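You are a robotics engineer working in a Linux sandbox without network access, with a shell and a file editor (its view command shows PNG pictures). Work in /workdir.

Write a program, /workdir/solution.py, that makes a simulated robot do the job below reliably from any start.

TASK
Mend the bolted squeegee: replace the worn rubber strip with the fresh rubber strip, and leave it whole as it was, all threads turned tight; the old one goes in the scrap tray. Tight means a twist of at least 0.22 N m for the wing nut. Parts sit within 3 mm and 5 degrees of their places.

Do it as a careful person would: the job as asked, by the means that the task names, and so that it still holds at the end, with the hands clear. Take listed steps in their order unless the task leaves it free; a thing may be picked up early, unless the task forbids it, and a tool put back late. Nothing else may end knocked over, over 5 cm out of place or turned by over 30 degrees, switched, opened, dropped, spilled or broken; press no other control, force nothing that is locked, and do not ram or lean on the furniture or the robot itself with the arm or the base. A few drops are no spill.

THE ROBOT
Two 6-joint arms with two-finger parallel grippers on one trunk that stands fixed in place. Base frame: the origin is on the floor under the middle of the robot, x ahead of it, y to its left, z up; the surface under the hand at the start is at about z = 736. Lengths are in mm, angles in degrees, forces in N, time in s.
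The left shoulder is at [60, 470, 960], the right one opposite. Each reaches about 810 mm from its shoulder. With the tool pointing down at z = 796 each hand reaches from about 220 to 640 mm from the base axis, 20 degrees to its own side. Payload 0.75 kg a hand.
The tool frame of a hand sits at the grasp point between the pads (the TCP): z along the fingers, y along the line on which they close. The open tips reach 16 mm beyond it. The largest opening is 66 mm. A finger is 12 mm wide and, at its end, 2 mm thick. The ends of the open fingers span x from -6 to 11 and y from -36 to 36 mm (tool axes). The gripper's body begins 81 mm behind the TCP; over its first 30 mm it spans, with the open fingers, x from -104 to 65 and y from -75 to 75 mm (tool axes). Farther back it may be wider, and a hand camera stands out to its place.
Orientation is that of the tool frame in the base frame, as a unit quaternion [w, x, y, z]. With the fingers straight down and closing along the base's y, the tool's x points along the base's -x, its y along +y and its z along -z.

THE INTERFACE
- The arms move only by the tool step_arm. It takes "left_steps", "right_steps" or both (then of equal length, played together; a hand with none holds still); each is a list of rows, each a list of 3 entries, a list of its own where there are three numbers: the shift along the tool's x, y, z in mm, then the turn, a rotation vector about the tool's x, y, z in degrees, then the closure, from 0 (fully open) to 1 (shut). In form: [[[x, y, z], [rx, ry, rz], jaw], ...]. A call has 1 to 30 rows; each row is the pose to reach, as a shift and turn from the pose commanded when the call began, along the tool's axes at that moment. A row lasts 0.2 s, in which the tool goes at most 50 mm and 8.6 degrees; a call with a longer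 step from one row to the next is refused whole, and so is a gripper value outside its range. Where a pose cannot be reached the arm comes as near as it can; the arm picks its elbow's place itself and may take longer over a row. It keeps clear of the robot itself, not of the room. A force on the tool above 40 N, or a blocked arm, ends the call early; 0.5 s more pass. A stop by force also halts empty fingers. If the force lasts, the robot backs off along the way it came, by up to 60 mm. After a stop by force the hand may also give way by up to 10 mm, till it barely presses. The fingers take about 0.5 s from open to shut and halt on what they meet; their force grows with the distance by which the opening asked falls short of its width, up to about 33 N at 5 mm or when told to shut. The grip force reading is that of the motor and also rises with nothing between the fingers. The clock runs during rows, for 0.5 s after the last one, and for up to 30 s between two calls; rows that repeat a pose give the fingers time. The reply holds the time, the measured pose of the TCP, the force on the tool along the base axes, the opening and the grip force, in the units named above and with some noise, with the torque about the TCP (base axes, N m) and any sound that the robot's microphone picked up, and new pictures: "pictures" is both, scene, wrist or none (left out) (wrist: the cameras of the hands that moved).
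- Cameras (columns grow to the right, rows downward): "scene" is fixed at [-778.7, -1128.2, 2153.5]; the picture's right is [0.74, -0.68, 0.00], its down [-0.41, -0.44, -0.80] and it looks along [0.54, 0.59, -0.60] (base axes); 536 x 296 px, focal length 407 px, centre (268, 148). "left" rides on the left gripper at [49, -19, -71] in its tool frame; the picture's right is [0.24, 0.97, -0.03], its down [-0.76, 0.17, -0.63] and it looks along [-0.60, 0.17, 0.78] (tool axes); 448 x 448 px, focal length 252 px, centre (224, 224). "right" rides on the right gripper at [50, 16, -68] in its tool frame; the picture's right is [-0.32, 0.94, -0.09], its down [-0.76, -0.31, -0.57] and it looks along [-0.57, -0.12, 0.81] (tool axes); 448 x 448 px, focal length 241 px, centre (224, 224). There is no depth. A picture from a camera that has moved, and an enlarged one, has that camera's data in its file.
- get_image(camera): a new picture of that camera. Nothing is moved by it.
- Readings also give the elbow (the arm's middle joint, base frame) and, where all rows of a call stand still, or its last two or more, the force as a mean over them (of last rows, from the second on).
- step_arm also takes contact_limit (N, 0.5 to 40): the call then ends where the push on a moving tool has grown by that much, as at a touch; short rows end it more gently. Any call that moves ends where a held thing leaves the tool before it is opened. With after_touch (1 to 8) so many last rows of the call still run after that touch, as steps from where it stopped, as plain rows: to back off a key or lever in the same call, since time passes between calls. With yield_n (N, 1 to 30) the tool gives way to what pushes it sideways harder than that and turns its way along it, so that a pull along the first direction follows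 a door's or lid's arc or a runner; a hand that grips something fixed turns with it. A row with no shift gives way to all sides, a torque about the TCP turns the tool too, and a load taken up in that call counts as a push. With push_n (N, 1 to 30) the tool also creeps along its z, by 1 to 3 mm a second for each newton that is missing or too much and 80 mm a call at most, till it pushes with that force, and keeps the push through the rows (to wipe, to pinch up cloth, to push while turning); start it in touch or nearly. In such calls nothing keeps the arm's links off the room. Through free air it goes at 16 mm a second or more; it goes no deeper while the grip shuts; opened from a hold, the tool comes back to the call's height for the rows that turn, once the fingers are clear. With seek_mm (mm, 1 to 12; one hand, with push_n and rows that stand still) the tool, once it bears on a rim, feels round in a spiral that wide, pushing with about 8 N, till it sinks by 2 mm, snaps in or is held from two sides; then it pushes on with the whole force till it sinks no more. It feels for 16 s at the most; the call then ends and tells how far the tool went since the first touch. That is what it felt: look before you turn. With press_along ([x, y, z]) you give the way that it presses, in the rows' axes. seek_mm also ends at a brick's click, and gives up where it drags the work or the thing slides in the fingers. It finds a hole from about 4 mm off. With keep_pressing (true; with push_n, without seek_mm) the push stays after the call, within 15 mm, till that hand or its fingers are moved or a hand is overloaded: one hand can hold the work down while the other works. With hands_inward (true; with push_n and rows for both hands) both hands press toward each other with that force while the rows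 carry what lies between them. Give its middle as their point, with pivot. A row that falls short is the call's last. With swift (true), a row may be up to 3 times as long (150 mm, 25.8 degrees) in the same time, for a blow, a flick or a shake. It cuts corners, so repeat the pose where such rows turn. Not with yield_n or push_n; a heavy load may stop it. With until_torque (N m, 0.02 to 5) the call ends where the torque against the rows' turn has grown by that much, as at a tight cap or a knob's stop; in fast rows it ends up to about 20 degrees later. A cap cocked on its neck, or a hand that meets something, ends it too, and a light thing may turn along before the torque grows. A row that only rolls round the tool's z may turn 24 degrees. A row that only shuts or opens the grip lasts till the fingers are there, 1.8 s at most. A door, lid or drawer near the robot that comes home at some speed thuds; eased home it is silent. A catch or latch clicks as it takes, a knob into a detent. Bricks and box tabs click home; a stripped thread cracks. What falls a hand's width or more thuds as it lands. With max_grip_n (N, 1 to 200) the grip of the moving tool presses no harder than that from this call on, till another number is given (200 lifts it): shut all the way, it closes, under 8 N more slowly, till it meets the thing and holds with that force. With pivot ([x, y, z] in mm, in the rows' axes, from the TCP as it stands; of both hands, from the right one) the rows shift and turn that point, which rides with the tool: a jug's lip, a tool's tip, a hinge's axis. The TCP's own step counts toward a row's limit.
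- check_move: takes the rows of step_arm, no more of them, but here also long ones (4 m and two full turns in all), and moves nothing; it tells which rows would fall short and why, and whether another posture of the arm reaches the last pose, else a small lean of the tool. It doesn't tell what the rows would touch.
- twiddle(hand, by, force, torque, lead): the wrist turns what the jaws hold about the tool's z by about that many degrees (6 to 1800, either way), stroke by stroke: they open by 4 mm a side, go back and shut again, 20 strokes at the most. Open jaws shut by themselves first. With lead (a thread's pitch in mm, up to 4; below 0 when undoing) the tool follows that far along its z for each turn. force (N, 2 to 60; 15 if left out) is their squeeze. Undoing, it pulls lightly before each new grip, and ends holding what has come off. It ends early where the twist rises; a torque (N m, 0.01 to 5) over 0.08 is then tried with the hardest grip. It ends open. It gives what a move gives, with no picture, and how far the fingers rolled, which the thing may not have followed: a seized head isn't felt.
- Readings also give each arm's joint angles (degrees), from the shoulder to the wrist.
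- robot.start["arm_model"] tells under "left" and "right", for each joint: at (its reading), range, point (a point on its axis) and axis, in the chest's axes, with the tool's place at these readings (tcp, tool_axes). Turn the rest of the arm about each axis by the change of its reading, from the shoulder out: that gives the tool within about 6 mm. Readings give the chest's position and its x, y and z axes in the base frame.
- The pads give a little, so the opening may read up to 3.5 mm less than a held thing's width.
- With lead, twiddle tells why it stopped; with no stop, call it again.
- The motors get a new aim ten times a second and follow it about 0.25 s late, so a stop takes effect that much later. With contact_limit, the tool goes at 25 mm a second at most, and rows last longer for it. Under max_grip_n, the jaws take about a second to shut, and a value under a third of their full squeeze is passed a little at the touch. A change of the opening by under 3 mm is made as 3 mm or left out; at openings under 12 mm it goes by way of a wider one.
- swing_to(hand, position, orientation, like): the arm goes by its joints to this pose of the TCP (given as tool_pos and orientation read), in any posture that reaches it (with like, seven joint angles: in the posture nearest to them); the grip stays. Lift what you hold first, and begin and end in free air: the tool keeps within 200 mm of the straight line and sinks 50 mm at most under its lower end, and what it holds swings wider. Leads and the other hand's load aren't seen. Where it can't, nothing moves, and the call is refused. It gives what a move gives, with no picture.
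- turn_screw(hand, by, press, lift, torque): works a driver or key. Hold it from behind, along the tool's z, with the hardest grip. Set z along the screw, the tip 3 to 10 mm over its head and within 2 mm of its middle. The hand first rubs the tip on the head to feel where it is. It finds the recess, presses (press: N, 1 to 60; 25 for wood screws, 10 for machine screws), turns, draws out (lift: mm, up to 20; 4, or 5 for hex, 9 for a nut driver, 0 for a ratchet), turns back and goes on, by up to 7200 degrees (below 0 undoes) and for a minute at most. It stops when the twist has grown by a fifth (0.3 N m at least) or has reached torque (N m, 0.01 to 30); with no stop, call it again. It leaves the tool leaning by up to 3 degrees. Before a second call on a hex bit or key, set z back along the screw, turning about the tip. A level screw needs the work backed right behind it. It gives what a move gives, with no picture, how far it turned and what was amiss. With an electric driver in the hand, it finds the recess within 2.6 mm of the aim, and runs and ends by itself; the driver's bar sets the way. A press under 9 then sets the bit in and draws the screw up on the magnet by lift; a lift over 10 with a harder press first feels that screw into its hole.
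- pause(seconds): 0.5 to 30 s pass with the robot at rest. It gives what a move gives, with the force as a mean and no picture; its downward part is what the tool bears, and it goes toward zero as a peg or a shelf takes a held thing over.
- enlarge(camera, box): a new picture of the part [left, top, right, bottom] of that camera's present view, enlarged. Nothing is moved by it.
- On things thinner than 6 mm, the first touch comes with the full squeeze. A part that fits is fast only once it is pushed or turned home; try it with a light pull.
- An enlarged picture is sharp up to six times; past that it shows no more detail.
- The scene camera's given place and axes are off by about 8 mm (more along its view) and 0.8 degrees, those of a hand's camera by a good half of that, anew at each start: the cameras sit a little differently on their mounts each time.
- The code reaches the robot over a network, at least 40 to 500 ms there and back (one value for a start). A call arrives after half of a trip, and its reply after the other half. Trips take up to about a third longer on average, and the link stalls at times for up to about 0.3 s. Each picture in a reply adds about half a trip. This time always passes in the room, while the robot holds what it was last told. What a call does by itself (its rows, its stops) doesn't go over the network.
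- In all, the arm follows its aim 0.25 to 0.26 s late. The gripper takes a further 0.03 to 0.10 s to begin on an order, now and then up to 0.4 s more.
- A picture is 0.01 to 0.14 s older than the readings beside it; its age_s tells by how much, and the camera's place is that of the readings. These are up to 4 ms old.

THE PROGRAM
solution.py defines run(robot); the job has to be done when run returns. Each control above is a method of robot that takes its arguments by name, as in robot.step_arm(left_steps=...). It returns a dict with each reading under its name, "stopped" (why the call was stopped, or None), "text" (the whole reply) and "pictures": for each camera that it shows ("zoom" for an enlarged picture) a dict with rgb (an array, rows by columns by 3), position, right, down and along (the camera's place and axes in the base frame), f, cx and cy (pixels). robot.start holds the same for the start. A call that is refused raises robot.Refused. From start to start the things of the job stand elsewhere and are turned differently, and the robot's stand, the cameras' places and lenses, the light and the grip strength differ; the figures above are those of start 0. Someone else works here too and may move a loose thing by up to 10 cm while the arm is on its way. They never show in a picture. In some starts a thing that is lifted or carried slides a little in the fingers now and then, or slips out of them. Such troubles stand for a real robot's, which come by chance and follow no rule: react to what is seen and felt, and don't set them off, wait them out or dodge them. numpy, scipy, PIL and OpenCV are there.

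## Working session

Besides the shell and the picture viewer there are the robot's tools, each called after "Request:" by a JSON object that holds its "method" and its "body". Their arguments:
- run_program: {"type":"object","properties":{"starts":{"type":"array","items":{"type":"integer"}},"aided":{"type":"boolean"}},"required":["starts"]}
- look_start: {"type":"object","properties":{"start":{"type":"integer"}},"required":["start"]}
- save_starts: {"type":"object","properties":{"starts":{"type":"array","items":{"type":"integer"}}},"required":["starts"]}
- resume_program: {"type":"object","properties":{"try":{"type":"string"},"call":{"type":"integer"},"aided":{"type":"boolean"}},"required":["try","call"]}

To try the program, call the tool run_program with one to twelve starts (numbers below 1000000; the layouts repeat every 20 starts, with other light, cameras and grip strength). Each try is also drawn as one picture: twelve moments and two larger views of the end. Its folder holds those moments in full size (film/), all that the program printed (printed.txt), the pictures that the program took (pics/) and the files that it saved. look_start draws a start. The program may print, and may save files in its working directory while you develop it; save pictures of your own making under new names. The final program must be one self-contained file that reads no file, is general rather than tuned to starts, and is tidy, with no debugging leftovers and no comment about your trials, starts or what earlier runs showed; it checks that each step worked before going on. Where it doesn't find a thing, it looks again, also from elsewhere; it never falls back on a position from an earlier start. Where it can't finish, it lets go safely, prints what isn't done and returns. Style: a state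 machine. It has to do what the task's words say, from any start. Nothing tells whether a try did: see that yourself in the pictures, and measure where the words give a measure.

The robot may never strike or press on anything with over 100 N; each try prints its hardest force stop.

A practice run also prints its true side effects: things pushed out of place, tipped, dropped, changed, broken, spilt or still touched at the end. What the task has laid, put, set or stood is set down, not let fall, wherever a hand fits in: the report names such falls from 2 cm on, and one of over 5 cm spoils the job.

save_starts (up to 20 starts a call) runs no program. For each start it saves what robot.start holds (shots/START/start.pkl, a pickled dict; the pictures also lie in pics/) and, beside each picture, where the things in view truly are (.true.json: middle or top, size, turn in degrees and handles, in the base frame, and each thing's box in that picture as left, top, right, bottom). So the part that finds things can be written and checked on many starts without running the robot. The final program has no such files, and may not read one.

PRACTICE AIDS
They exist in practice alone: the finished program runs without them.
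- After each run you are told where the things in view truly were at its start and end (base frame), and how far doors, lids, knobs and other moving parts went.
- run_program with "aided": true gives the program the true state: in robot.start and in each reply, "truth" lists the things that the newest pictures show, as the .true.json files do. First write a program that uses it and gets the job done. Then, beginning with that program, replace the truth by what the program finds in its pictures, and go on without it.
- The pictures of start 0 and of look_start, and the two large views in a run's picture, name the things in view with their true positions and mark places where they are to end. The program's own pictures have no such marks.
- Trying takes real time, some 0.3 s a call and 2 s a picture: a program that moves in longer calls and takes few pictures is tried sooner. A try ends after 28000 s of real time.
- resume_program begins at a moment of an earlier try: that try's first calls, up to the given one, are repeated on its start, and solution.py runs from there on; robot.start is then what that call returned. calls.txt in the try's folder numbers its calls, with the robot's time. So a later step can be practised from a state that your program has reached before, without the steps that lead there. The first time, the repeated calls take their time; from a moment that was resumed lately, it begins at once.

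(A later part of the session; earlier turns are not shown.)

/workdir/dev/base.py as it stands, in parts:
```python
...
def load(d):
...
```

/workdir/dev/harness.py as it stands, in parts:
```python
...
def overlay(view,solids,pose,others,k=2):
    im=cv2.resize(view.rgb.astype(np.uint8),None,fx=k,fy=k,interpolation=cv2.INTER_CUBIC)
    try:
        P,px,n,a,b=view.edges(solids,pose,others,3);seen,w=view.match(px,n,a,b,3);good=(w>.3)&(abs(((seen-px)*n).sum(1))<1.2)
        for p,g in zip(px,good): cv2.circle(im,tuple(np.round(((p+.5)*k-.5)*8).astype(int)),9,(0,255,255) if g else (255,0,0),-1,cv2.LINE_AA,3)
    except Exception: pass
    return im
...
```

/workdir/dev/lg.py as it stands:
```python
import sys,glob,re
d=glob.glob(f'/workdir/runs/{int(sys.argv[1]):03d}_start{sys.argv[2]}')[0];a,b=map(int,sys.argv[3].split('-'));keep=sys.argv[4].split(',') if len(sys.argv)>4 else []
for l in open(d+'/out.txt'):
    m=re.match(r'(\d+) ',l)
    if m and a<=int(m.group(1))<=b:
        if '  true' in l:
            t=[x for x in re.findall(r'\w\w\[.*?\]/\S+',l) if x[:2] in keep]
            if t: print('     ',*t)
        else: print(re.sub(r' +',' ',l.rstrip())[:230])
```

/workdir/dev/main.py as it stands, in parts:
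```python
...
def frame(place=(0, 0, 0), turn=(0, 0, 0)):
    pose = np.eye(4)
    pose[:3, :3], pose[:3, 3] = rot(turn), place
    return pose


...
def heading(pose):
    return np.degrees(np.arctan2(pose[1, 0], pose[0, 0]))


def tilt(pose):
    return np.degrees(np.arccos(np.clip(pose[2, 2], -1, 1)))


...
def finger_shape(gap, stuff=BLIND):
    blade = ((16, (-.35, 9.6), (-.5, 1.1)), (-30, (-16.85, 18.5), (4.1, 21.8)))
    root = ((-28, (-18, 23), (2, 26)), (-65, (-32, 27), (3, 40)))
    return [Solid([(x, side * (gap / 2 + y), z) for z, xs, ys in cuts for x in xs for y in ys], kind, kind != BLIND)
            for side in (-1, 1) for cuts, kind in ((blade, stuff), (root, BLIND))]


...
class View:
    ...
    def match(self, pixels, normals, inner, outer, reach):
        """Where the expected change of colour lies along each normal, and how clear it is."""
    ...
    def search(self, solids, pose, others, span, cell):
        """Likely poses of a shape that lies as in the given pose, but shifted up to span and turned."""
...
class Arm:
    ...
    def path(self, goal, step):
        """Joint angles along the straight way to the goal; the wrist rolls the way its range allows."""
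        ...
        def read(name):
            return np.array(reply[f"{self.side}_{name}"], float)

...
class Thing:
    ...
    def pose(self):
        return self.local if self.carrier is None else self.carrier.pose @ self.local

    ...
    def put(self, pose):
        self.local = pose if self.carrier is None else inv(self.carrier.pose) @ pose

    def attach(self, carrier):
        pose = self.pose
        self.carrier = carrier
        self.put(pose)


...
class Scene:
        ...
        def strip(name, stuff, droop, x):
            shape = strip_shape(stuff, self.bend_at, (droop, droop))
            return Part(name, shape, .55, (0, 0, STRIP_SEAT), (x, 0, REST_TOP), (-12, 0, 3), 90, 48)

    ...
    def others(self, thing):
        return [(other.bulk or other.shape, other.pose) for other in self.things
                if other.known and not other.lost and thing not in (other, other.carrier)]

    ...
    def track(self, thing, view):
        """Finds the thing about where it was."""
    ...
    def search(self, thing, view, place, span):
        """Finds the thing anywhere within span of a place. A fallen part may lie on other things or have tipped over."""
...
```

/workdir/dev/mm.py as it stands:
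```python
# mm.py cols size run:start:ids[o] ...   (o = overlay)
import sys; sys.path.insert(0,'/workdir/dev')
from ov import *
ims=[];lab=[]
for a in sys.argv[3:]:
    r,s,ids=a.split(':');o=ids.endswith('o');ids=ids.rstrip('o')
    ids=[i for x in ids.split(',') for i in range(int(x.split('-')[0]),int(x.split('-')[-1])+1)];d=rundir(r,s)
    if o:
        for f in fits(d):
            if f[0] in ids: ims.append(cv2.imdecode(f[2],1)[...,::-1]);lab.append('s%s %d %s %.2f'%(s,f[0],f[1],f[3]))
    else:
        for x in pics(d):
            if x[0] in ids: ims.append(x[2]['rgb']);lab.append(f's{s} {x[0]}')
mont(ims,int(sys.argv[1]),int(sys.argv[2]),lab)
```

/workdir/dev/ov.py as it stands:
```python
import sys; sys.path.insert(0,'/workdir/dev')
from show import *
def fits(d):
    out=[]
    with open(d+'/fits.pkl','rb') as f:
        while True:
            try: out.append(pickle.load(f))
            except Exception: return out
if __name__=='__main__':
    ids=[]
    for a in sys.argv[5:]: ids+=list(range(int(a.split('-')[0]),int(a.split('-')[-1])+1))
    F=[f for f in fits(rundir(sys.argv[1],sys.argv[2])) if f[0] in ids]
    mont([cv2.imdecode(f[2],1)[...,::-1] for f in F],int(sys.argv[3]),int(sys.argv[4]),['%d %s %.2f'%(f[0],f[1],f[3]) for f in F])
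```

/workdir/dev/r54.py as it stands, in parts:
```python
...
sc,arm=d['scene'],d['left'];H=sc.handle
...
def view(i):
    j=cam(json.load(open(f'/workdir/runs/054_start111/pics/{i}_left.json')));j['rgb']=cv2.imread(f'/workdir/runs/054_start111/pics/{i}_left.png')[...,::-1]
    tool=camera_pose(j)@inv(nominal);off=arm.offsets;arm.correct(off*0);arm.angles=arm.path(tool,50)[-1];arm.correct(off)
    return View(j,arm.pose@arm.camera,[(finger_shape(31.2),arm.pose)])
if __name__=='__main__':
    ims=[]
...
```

View /workdir/pics/m.png

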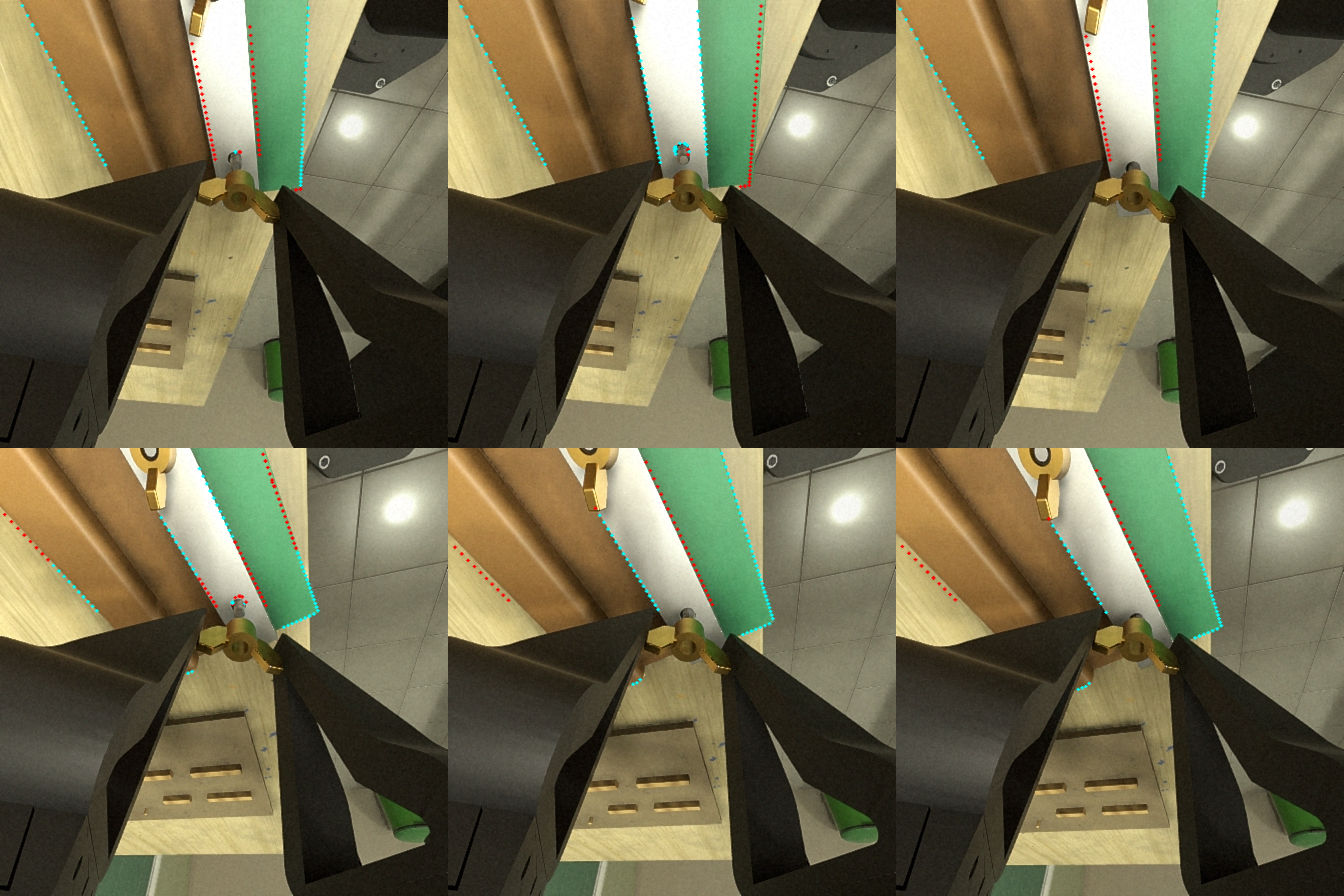

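```bash
cd /workdir; cat > dev/nutstat.py <<'E'
import glob,re,sys,numpy as np
rows=[]
for d in sorted(glob.glob('/workdir/runs/*_start*')):
    if int(d.split('/')[-1][:3])<int(sys.argv[1]): continue
    try: t=open(d+'/out.txt').read()
    except: continue
    for blk in re.split(r'(?m)^(?=\d+ === STATE)',t):
        if not re.match(r'\d+ === STATE fit_on wing',blk) or ' dip ' not in blk: continue
        pre=blk.split(' dip ')[0]
        H=re.findall(r'SEE squeegee (\S+)  \[.*?\] h (\S+) d \[(.*?)\]',pre);N=re.findall(r'SEE wing nut (\S+)  \[.*?\] h (\S+) .*loc \[(.*?)\]',pre)
        rel=(float(N[-1][1])-float(H[-1][1])+180)%360-180
        loc=np.array([list(map(float,n[2].split())) for n in N]);dd=np.array([list(map(float,h[2].split())) for h in H])
        rows.append((rel,float(H[-1][0]),float(N[-1][0]),np.ptp(loc[:,2]),np.abs(dd[1:,:2]).max(),'SETBACK' in blk,d.split('/')[-1],blk.split()[0]))
R=np.array([r[:6] for r in rows],float)
for a in range(-180,180,30):
    m=(R[:,0]>=a)&(R[:,0]<a+30)
    if m.any(): print(a,m.sum(),'share h %.2f min %.2f nut %.2f dz %.2f dh %.2f fails %d'%(R[m,1].mean(),R[m,1].min(),R[m,2].mean(),R[m,3].mean(),R[m,4].mean(),R[m,5].sum()))
for r in rows:
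    if r[5]: print(np.round(r[:5],2),r[6:])
E
python3 dev/nutstat.py 30; for d in runs/04[0-9]_* runs/05[0-9]_*; do [ -f $d/out.txt ] && grep -q "STATE inspect" $d/out.txt && echo -n "${d:5} $(grep -o 'bo\[[^/]*/[-0-9]*' $d/out.txt | sed -n '1p;$p' | sed 's/, [0-9]*\]//;s/bo\[//' | tr -d ' ' | tr '\n' ' ') w$(grep -c 'roll 45' $d/out.txt); "; done
```

```text
-150 14 share h 0.87 min 0.72 nut 0.81 dz 0.39 dh 0.49 fails 0
-120 14 share h 0.92 min 0.87 nut 0.85 dz 0.29 dh 0.37 fails 0
-90 22 share h 0.77 min 0.65 nut 0.87 dz 0.64 dh 0.31 fails 3
-60 11 share h 0.71 min 0.64 nut 0.86 dz 0.34 dh 0.49 fails 0
-30 1 share h 0.72 min 0.72 nut 0.84 dz 2.10 dh 0.30 fails 0
30 1 share h 0.80 min 0.80 nut 0.74 dz 0.10 dh 0.60 fails 0
90 1 share h 0.74 min 0.74 nut 0.86 dz 0.20 dh 0.20 fails 0
120 2 share h 0.65 min 0.61 nut 0.83 dz 1.50 dh 0.45 fails 0
[-66.6    0.72   0.87   1.7    0.2 ] ('044_start30', '1146')
[-73.9    0.78   0.82   0.     0.2 ] ('046_start41', '1172')
[-78.2    0.69   0.87   1.1    0.4 ] ('046_start44', '1072')
044_start23 376,126/-67 366,148/-61  w3; 044_start25 380,206/-73 357,220/-89  w3; 044_start30 394,103/-117 380,122/-101  w3; 044_start31 408,100/-69 384,117/-69  w3; 044_start33 456,86/-68 406,149/-59  w3; 046_start35 388,157/-82 360,183/-83  w3; 046_start37 346,103/-72 330,140/-65  w3; 046_start38 442,110/-115 416,134/-108  w3; 046_start40 403,166/-98 358,189/-91  w3; 046_start41 430,34/-126 395,74/-134  w3; 046_start42 437,70/-97 377,107/-117  w4; 046_start44 380,146/-84 360,152/-104  w3; 046_start46 410,94/-143 397,106/-153  w3; 046_start47 350,106/-101 349,136/-100  w3; 046_start56 346,265/-66 348,280/-80  w3; 046_start59 400,274/-117 379,290/-122  w3; 049_start40 402,166/-97 386,177/-103  w3; 055_start115 388,157/-82 356,183/-88  w4; 055_start117 346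,103/-72 324,114/-75  w3; 055_start119 400,274/-117 360,307/-116  w4; 
```

```bash
cd /workdir; cat > dev/yawstat.py <<'E'
import glob,re,sys,pickle,numpy as np
sys.path.insert(0,'/workdir/dev')
from main import *
rows=[]
for d in sorted(glob.glob('/workdir/runs/04[46]_start*')+glob.glob('/workdir/runs/055_start*')):
    t=open(d+'/out.txt').read();m=re.search(r'CAL \[.*?\] (\S+)',t);k=re.search(r'(\d+) === STATE screw_on',t)
    if not k: continue
    s=float(m.group(1));n0=int(k.group(1));f=open(d+'/fits.pkl','rb');H=None
    while 1:
        try: x=pickle.load(f)
        except Exception: break
        if x[0]<n0: continue
        if x[1]=='squeegee': H=x
        elif x[1]=='wing nut' and H and H[0]==x[0] and x[3]>.6:
            L=inv(H[4])@x[4];i=round(L[1,3]/70/s);E=inv(H[4])@x[5]
            if abs(L[0,3])>5 or L[2,3]>38: continue
            rows.append((i,np.degrees(np.arctan2(E[1,3]-L[1,3],E[0,3])),E[2,3]-L[2,3],L[0,3],L[1,3]-70*s*i,H[3]))
R=np.array(rows);R=R[R[:,2]<108]
for i in (-1,0,1):
  for a in range(-180,180,30):
    m=(R[:,0]==i)&(R[:,1]>=a)&(R[:,1]<a+30)
    if m.sum()>2: print(i,a,m.sum(),'x %.2f±%.2f y %.2f±%.2f share %.2f'%(R[m,3].mean(),R[m,3].std(),R[m,4].mean(),R[m,4].std(),R[m,5].mean()))
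E
python3 dev/yawstat.py; python3 dev/lg.py 055 117 545-625 fr,bo | cut -c1-150
```

```text
-1 -180 117 x 0.14±0.37 y 0.07±0.49 share 0.90
-1 -150 95 x 0.28±0.46 y -0.27±0.50 share 0.80
-1 -120 3 x 0.09±0.02 y -0.27±0.11 share 0.79
-1 -30 13 x 0.25±0.13 y -0.02±0.07 share 0.71
-1 90 4 x 0.35±0.19 y -0.47±0.41 share 0.93
-1 120 4 x -0.04±0.48 y -0.35±0.34 share 0.92
-1 150 34 x -0.32±0.26 y 0.23±0.50 share 0.90
0 -180 142 x 0.09±0.34 y -0.09±0.66 share 0.90
0 -150 72 x -0.01±0.36 y -0.05±0.35 share 0.91
0 -30 13 x -0.06±0.13 y 0.21±0.14 share 0.66
0 120 5 x 0.21±0.45 y -0.21±0.51 share 0.90
0 150 37 x -0.17±0.38 y -0.27±0.91 share 0.88
1 -180 113 x 0.18±0.37 y -0.04±0.52 share 0.91
1 -150 93 x 0.03±0.43 y 0.21±0.61 share 0.88
1 -30 15 x -0.46±0.20 y 0.06±0.28 share 0.72
1 0 9 x -0.25±0.11 y 0.34±0.17 share 0.64
1 90 4 x 0.15±0.18 y -0.19±0.16 share 0.84
1 120 3 x 0.50±0.19 y -0.28±0.64 share 0.82
1 150 35 x 0.06±0.61 y -0.09±0.85 share 0.91
550 l settle 7 [-0.3 0.5 -0.5 0.1 0.5 -0. ]
551 l grip 0 49.6
552 l move [312.4 391.3 805. ] err [ 0.9 0.3 2.1 0.1 -0. 0.1] q5 105
      bo[345, 98, 762]/-71/0 fr[303, 391, 784]/-89/0
      bo[345, 98, 762]/-71/0 fr[303, 391, 784]/-89/0
554 SEE fresh strip 0.80 [298.9 387.1 783.5] h -180.0 d [ 0.2 0.1 0.1 -0.2 0.4 0.1] loc [ 3.8 12.8 19.4]
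554 === STATE fit_on fresh strip
555 l move [311.5 391. 838.4] err [ 1. 0.2 1.4 0.1 -0.1 0.2] q5 105
557 l move [278.1 68.6 838.4] err [ 1.4 0.2 1.6 -0.1 -0.2 -0.4] q5 -13
558 l move [278.1 68.6 816.8] err [ 1.5 -0.6 1.4 -0. -0.1 0.2] q5 -14
      bo[345, 98, 762]/-71/0 fr[269, 74, 798]/108/0
559 SEE fresh strip 0.79 [287.4 76.5 795.8] h 17.5 d [ 0. -0. 0.1 -0.1 -0.2 0. ] loc [ 3.8 12.8 19.3]
      bo[345, 98, 762]/-71/0 fr[269, 74, 798]/108/0
560 SEE squeegee 0.83 [322.9 86.7 738.7] h 17.5 d [-0.3 -0.2 1. 0.2 -0.1 -0.2]
561 l move [312.1 79.3 809.7] err [ 1.7 -0.1 2.2 0. -0.1 0. ] q5 -18
563 l settle 2 [0.1 0.4 0.4 0.3 0.4 0. ]
      bo[345, 98, 762]/-71/0 fr[305, 84, 790]/108/1
564 SEE fresh strip 0.80 [324.2 82.5 787.7] h 17.5 d [-0.6 2. -0.1 1. -0.6 0. ] loc [-0.1 12.9 19.4]
564 SEE squeegee 0.83 [322.5 86.8 738.2] h 17.7 d [-0.3 0.1 -0.5 0. 0. 0.2]
574 l settle 10 [ 1. -0.9 -0.3 -0.4 -0.2 0.2]
      bo[345, 98, 762]/-71/0 fr[302, 90, 788]/108/1
575 SEE fresh strip 0.70 FAIL [321.5 87.6 784.3] h 17.6 d [ 0. -0.3 0.3 -1.2 0.3 0. ] loc [-0.1 12.9 19.4]
575 SEE fresh strip 0.70 [321.3 88.3 784.3] h 17.6 d [-0.2 0.4 0.3 -1.4 0.4 0. ] loc [ 0.3 12.8 19.1]
575 SEE squeegee 0.82 [322.8 86.5 738.3] h 17.7 d [ 0.3 -0.3 0.1 -0. 0. -0. ]
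579 l settle 4 [-0.1 0. 0. -0.2 0.4 0.1]
580 dip [-0.1 0.2 -0.5 -0.4 0.1 -0.3]
581 l move [311.1 82.3 796.3] err [-1.6 -0.6 -1.3 0.1 0.2 0.4] q5 -18
582 l move [311.1 82.3 794.1] err [-2.4 0.5 -2.2 0.4 0.5 -0.2] q5 -18
583 l move [311.1 82.3 792.7] err [-0.7 -0.2 1.2 -0. 0.1 -0.1] q5 -18
583 !!! SETBACK fit_on the fresh strip has twisted out of the fingers
583 === STATE recover fresh strip
585 r grip 58 56.4
586 r move [ 300. -422.9 988.4] err [-0. -0.2 -0.3 0. -0.1 -0.1] q5 9
588 l grip 58 57.5
589 l move [310.5 81.8 838.4] err [ 0.1 -0.3 -0.8 -0.1 -0. -0.2] q5 -17
590 l move [323.6 86.8 978.4] err [-0.1 0. 1.3 -0.3 -0.1 0.2] q5 48
      bo[337, 95, 762]/-72/0 fr[263, 74, 746]/108/180
591 SEE fresh strip 0.88 [280.1 75.3 741.2] h 16.8 d [ 0.7 0.1 -7.8 0.3 -1.1 -3.2]
591 SEE fresh strip 0.88 [280.1 75.3 740.9] h 16.8 d [-0. -0. -0.3 -0.1 0.2 0. ]
592 l move [280.1 75.3 838.4] err [ 0.1 -0.7 1.7 -0.2 -0.2 -0.2] q5 59
593 l move [280.1 75.3 815.9] err [-0.2 -0.8 0.8 -0.1 -0.1 -0.2] q5 59
      bo[337, 95, 762]/-72/0 fr[263, 74, 746]/108/180
594 SEE fresh strip 0.88 [280.7 76.7 740.4] h 16.8 d [ 0.6 1.4 -0.5 0.2 0.1 0. ]
594 === STATE pick fresh strip
595 l move [280.3 76.1 838.4] err [ 0.1 0.8 -1.1 0. 0. 0.1] q5 59
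596 l move [270.1 68.8 838.4] err [ 0.4 0.8 0.1 0. -0. 0.1] q5 -13
597 l move [270.1 68.8 789.5] err [ 0.5 0.3 0.4 -0.1 -0.2 0.2] q5 -13
      bo[337, 95, 762]/-72/0 fr[263, 74, 746]/108/180
598 SEE fresh strip 0.93 [281.5 76.8 739.4] h 16.9 d [ 0.8 0.1 -1. -0.3 -0. 0.1]
599 l move [270.9 68.9 778.5] err [ 0.9 -0.2 0.7 -0.2 -0.1 0.2] q5 -13
600 l move [270.9 68.9 758.5] err [ 0.6 -0.3 -10.1 -0.2 0. 0.1] q5 -12
      bo[337, 95, 762]/-72/0 fr[263, 74, 746]/108/180
601 SEE fresh strip 0.92 [281.8 76.6 739.2] h 17.0 d [ 0.3 -0.2 -0.2 -0.3 0. 0. ]
611 l settle 10 [ -1.8 3.5 -10.1 0.8 1. -0.4]
612 l grip 0 0.0
612 !!! SETBACK pick the fingers shut on 0 mm, not on 50 mm
612 === STATE recover fresh strip
614 r grip 58 56.4
615 r move [ 300. -422.9 988.4] err [ 0.4 -0.1 1.1 -0.1 -0.1 -0. ] q5 9
617 l grip 58 57.5
618 l move [279.8 63.8 838.4] err [ 0.4 -0.4 -0.1 -0. 0.1 0.2] q5 -13
618 === STATE pick fresh strip
619 l move [271.2 68.7 788.3] err [ 0. -0.6 0.7 0. 0.1 -0.1] q5 -12
      bo[342, 90, 762]/-72/0 fr[246, 67, 746]/108/180
620 SEE fresh strip 0.12 FAIL [284.7 76.9 740.6] h 16.3 d [ 2.9 0.3 1.3 -0.1 0. -0.7]
621 SEE fresh strip 0.10 FAIL [285.5 77.4 740.5] h 17.6 d [ 3.7 0.7 1.3 -0.1 -0. 0.7]
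621 !!! SETBACK pick the fresh strip is not where it was
621 === STATE recover fresh strip
623 r grip 58 56.4
624 r move [ 300. -422.9 988.4] err [-0. -0.4 -0.5 -0.1 -0.1 -0. ] q5 9
```

```bash
cd /workdir; python3 dev/mm.py 2 640 55:117:559,564o
```

```text
(no output)
```

View /workdir/pics/m.png

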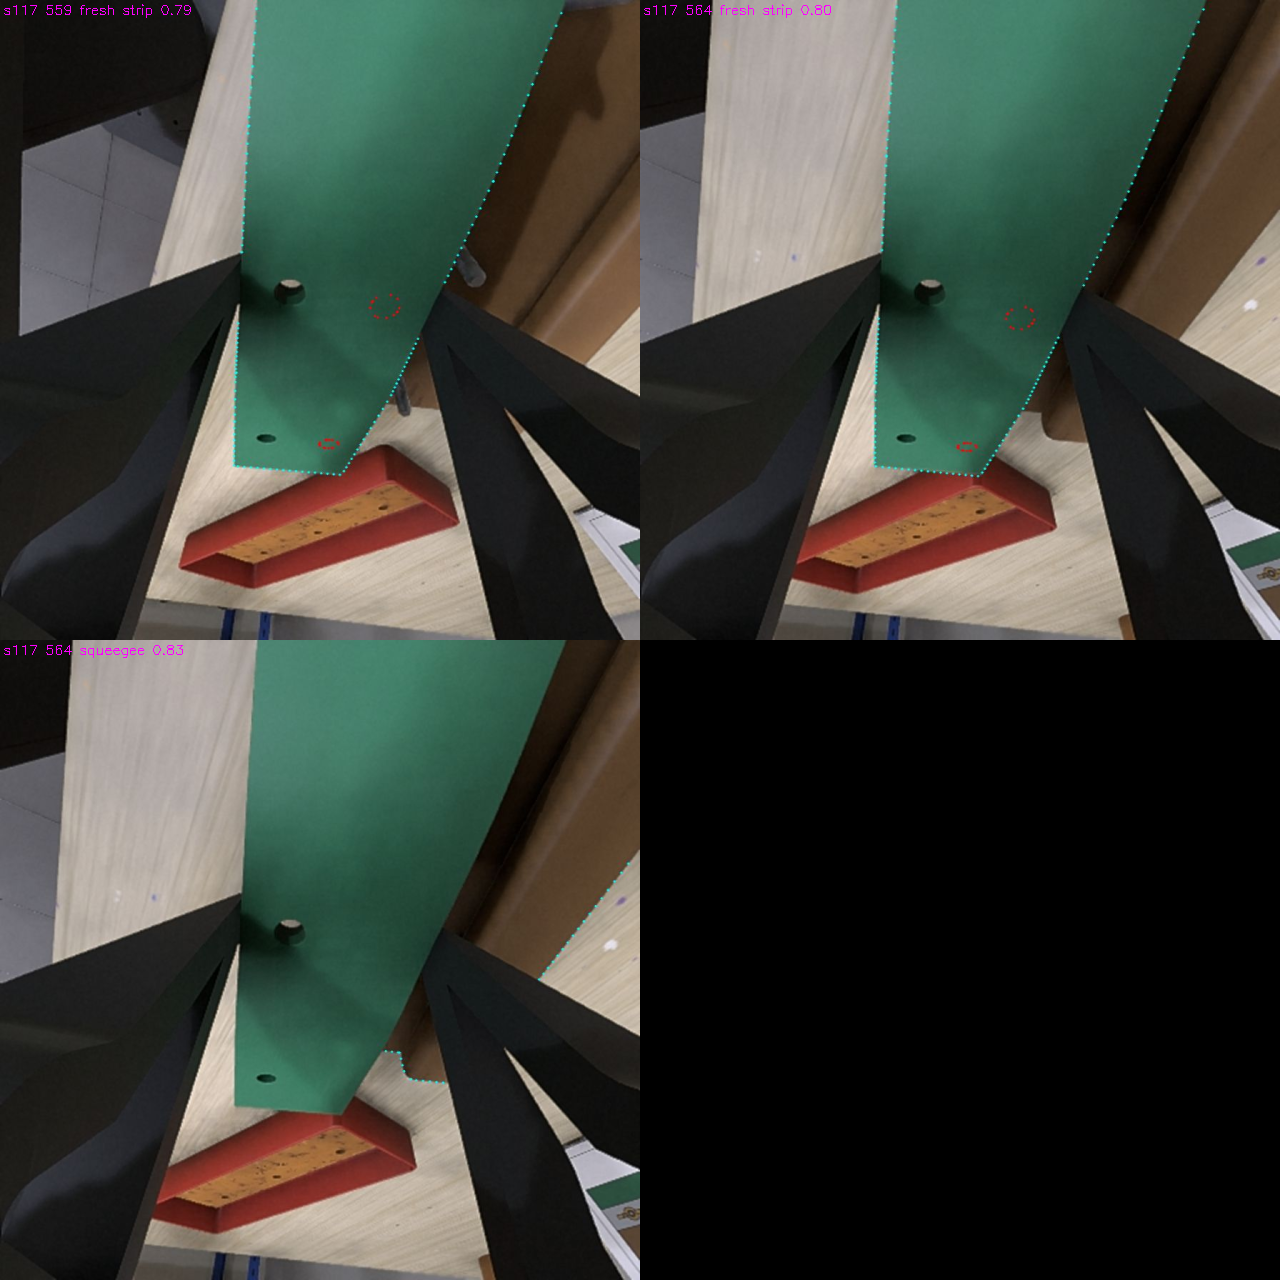

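```bash
cd /workdir; cat > dev/r54c.py <<'E'
from r54 import *
import time
nut=d['part'];nut.attach(None);nut.astray=nut.lost=True
def view2(i):
    v=view(i);v.fingers=[(finger_shape(53.5),arm.pose)];return v
H.put(frame((363,123,745.4),(0,0,7)));print(sc.track(H,view2(1119)),H.pose[:3,3],heading(H.pose))
if __name__=='__main__':
  ims=[]
  for i in (1125,1127,1129,1195,1197,1199):
    v=view2(i);t=time.time();s=sc.search(nut,v,arm.pose[:2,3],138);print(i,arm.pose[:3,3],s,nut.pose[:3,3],tilt(nut.pose),time.time()-t)
    ims.append(overlay(v,nut.shape,nut.pose,sc.others(nut),1))
  cv2.imwrite('/workdir/pics/m.png',np.vstack([np.hstack(ims[i:i+3]) for i in (0,3)])[...,::-1])
E
cd dev; python3 r54c.py
```

```text
True [363.8 125.7 745.9] 13.716065298800205
1125 [348.5 190.1 863.4] 0.0 [588.8 486.6 780.1] 0.3423883509980937 2.6193103790283203
1127 [349.3 190.6 865.4] 0.0 [588.8 486.6 780.1] 0.3423883509980937 2.581406593322754
1129 [349.3 310.7 863.7] 0.0 [588.8 486.6 780.1] 0.3423883509980937 2.2174201011657715
1195 [396.3   8.8 838.2] 0.0 [588.8 486.6 780.1] 0.3423883509980937 2.210292100906372
1197 [395.9  10.7 836.1] 0.0 [588.8 486.6 780.1] 0.3423883509980937 2.663837432861328
1199 [397.5  10.6 836.1] 0.0 [588.8 486.6 780.1] 0.3423883509980937 2.4736709594726562
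```

View /workdir/pics/m.png

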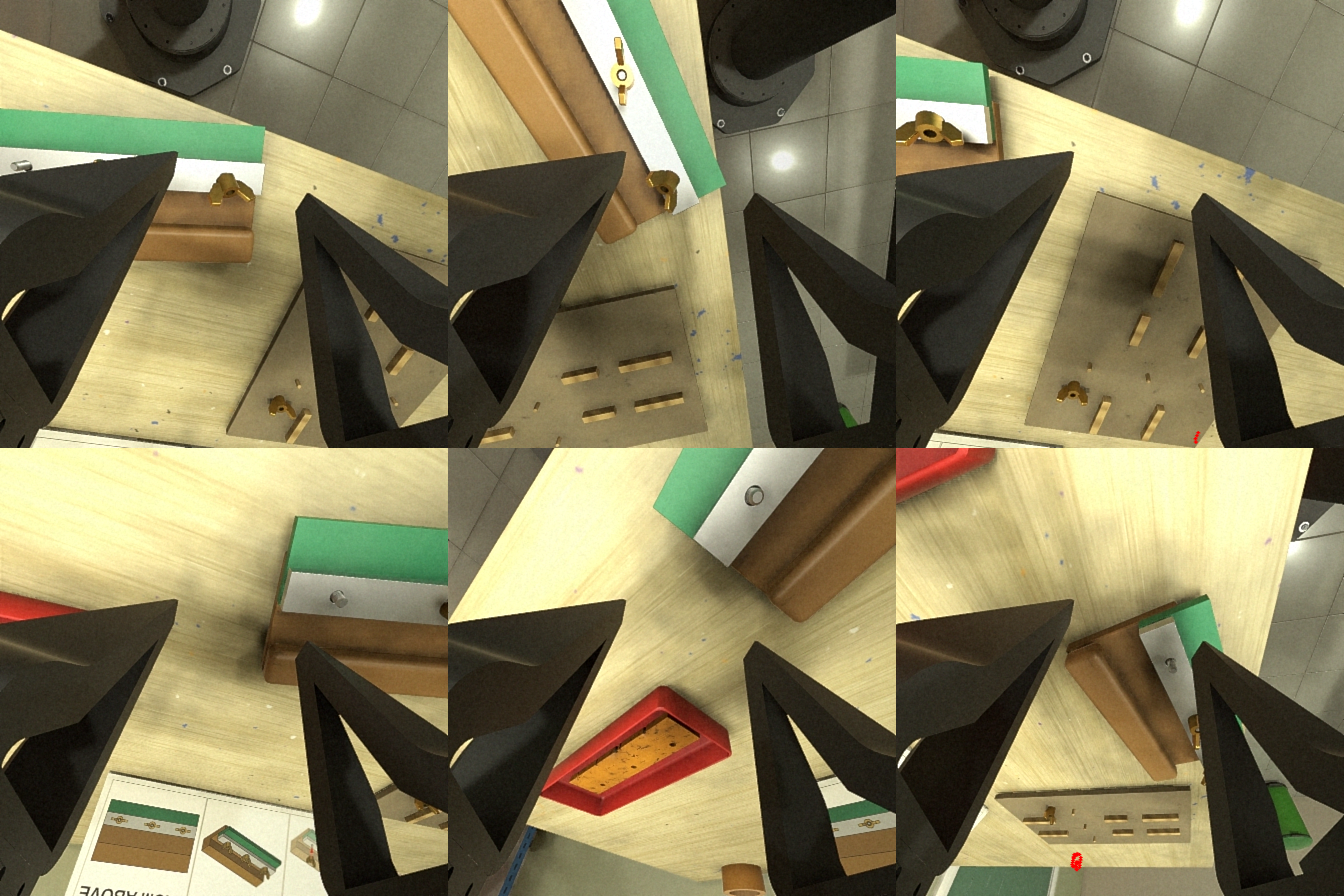

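```bash
cd /workdir; cat > dev/nutz.py <<'E'
import glob,re,sys,numpy as np
out=[]
for d in sorted(glob.glob('/workdir/runs/*_start*')):
    if int(d.split('/')[-1][:3])<int(sys.argv[1]): continue
    try: t=open(d+'/out.txt').read()
    except: continue
    for blk in re.split(r'(?m)^(?=\d+ === STATE)',t):
        if not re.match(r'\d+ === STATE fit_on wing',blk) or ' dip ' not in blk: continue
        post=blk.split(' dip ')[1];f=lambda s:float(s.split()[2])
        dz=f(post.split(']')[0].strip('[ '));P=[f(x) for x in re.findall(r'press \S+ \[(.*?)\]',post)];Rl=[f(x) for x in re.findall(r'roll .*?\[(.*?)\]',post)]
        if len(Rl)<4 or len(P)<2: continue
        out.append('%.1f+%.1f+%.1f%s'%(dz,P[0]-Rl[3],Rl[3]-P[-1],'!' if 'SETBACK' in blk else ''))
print(*out)
E
python3 dev/nutz.py 30; python3 dev/lg.py 055 119 1290-1322 wi | cut -c1-190 | grep -v "^   "
```

```text
2.0+1.3+2.1 2.9+1.1+1.7 2.0+0.0+0.8 3.4+0.6+2.3 3.7+0.7+1.8 1.8+1.7+0.0 2.4+0.1+1.6 2.4+0.0+1.4 1.6+0.0+0.2! 3.3+0.1+5.3 4.2+0.0+1.3 1.7+0.5+2.2 4.4+0.0+1.0 3.0+0.2+0.5 3.2+0.0+5.4 2.0+3.9+1.4 4.7+0.1+1.4 3.3+0.1+1.5 3.0+0.0+1.3 -0.2+3.8+1.7 2.6+0.1+1.9 3.0+0.6+1.8 1.8+0.5+1.9 5.3+-0.1+1.5 3.4+0.0+2.2 3.9+0.0+1.5 3.7+0.0+1.1 2.9+0.2+1.5 3.6+0.0+1.9 0.9+0.0+1.6 3.1+0.1+1.1 0.8+0.1+-1.6! 3.0+0.0+0.8 4.1+0.0+1.8 1.2+0.0+1.1 1.4+3.6+1.4 4.0+0.0+1.5 3.0+0.6+1.4 2.6+0.0+0.9! 2.7+0.0+5.3 2.3+0.1+0.9 2.4+0.0+1.4 1.4+0.1+4.9 3.6+0.7+0.9 1.3+0.8+1.2 2.4+1.1+1.7 2.4+1.7+1.3 2.2+0.8+1.6 3.2+0.9+1.3 3.5+0.1+1.7 4.5+-0.1+1.7 4.1+0.0+1.2 2.8+0.1+0.8 3.4+0.0+1.6 1.8+0.6+1.3 3.9+0.0+1.5 4.0+0.0+1.6 3.1+0.1+1.6 0.6+3.4+2.0 3.6+0.1+1.9 3.2+0.0+1.4 3.8+0.0+1.6 3.0+0.1+1.9 4.2+0.1+1.0 4.0+1.6+0.6 3.2+0.3+1.3
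1290 press 0 [321.5 251.6 794.9]
1291 l grip 49 49.1
1292 roll -180 q5 25 [322.1 252.2 795.1] 49.1
1293 SEE squeegee 0.86 [348.1 321.2 739.5] h -20.8 d [-1. -0.5 0.2 -0.1 0.5 0.2]
1293 SEE wing nut 0.82 [322.1 251.5 770.9] h -12.3 d [ 0.5 0.6 -0.3 -0. -0. 0.7] loc [ 0.3 -74.5 31.1]
1294 l settle 1 [-0.6 0.5 -0.6 0.5 0.1 -0. ]
1295 l grip 0 35.1
1296 press 4.0 [323.4 251.1 796.6]
1297 roll 180 q5 -154 [321.1 251.7 795.6] 35.1
1298 press 0 [321.1 251.7 795.6]
1299 l grip 49 49.1
1300 roll -180 q5 24 [321.2 253.1 795.6] 49.1
1301 SEE squeegee 0.88 [348.4 321.1 739.2] h -21.1 d [-0.1 -0.7 -0.2 -0.1 0.4 -0.2]
1301 SEE wing nut 0.84 [322. 251.6 770.2] h -11.7 d [ 0.4 0.6 -0.4 -0. 0. 0.8] loc [ 0.1 -74.5 30.7]
1302 l settle 1 [-0.2 -0.6 -0.3 0.5 -0.1 0.1]
1303 roll -4 q5 28 [322.9 251.7 795.6] 49.1
1304 l grip 0 35.1
1305 press 4.0 [322.9 251.6 795.5]
1308 !!! SETBACK screw_on stopped in row 4 (left hand): the held thing left the tool; the commanded pose is now the measured one
1308 === STATE recover wing nut
1310 r grip 60 58.8
1311 r move [ 300. -423. 988.1] err [ 1.2 0.7 1.1 0.1 -0.2 -0.1] q5 10
1313 l grip 60 59.8
1314 l move [320.4 252.1 838.1] err [-1. -0.6 0.1 -0.2 0.2 -0.1] q5 -139
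1314 === STATE screw_on wing nut
1316 l move [322. 251.6 825.3] err [ 1. -0.8 1.9 -0.2 0. 0.1] q5 55
1317 SEE squeegee 0.84 [337.8 328.7 738.5] h -23.9 d [-11. 7. -0.7 -0.2 0.1 -2.9]
1317 SEE wing nut 0.88 [307.7 260.1 769.2] h 57.5 d [ 0.3 -0. -0.3 0. -0. -7.9] loc [ 0.3 -75.1 30.4]
1318 l move [307.7 260.1 814.4] err [ 0.5 -0.1 0.2 -0.3 -0.1 -0.1] q5 56
1319 l move [307.7 260.1 794.4] err [ 0.5 0.4 1.6 -0.2 -0.4 0.1] q5 55
1320 SEE squeegee 0.73 [337.1 327.8 738.4] h -24.0 d [-1. -0.9 -0. -0.1 0.1 -0. ]
1320 SEE wing nut 0.84 [307.3 259.9 769.3] h 58.0 d [0.7 0.7 0.2 0. 0.1 0.6] loc [ 0.3 -74.2 30.6]
```

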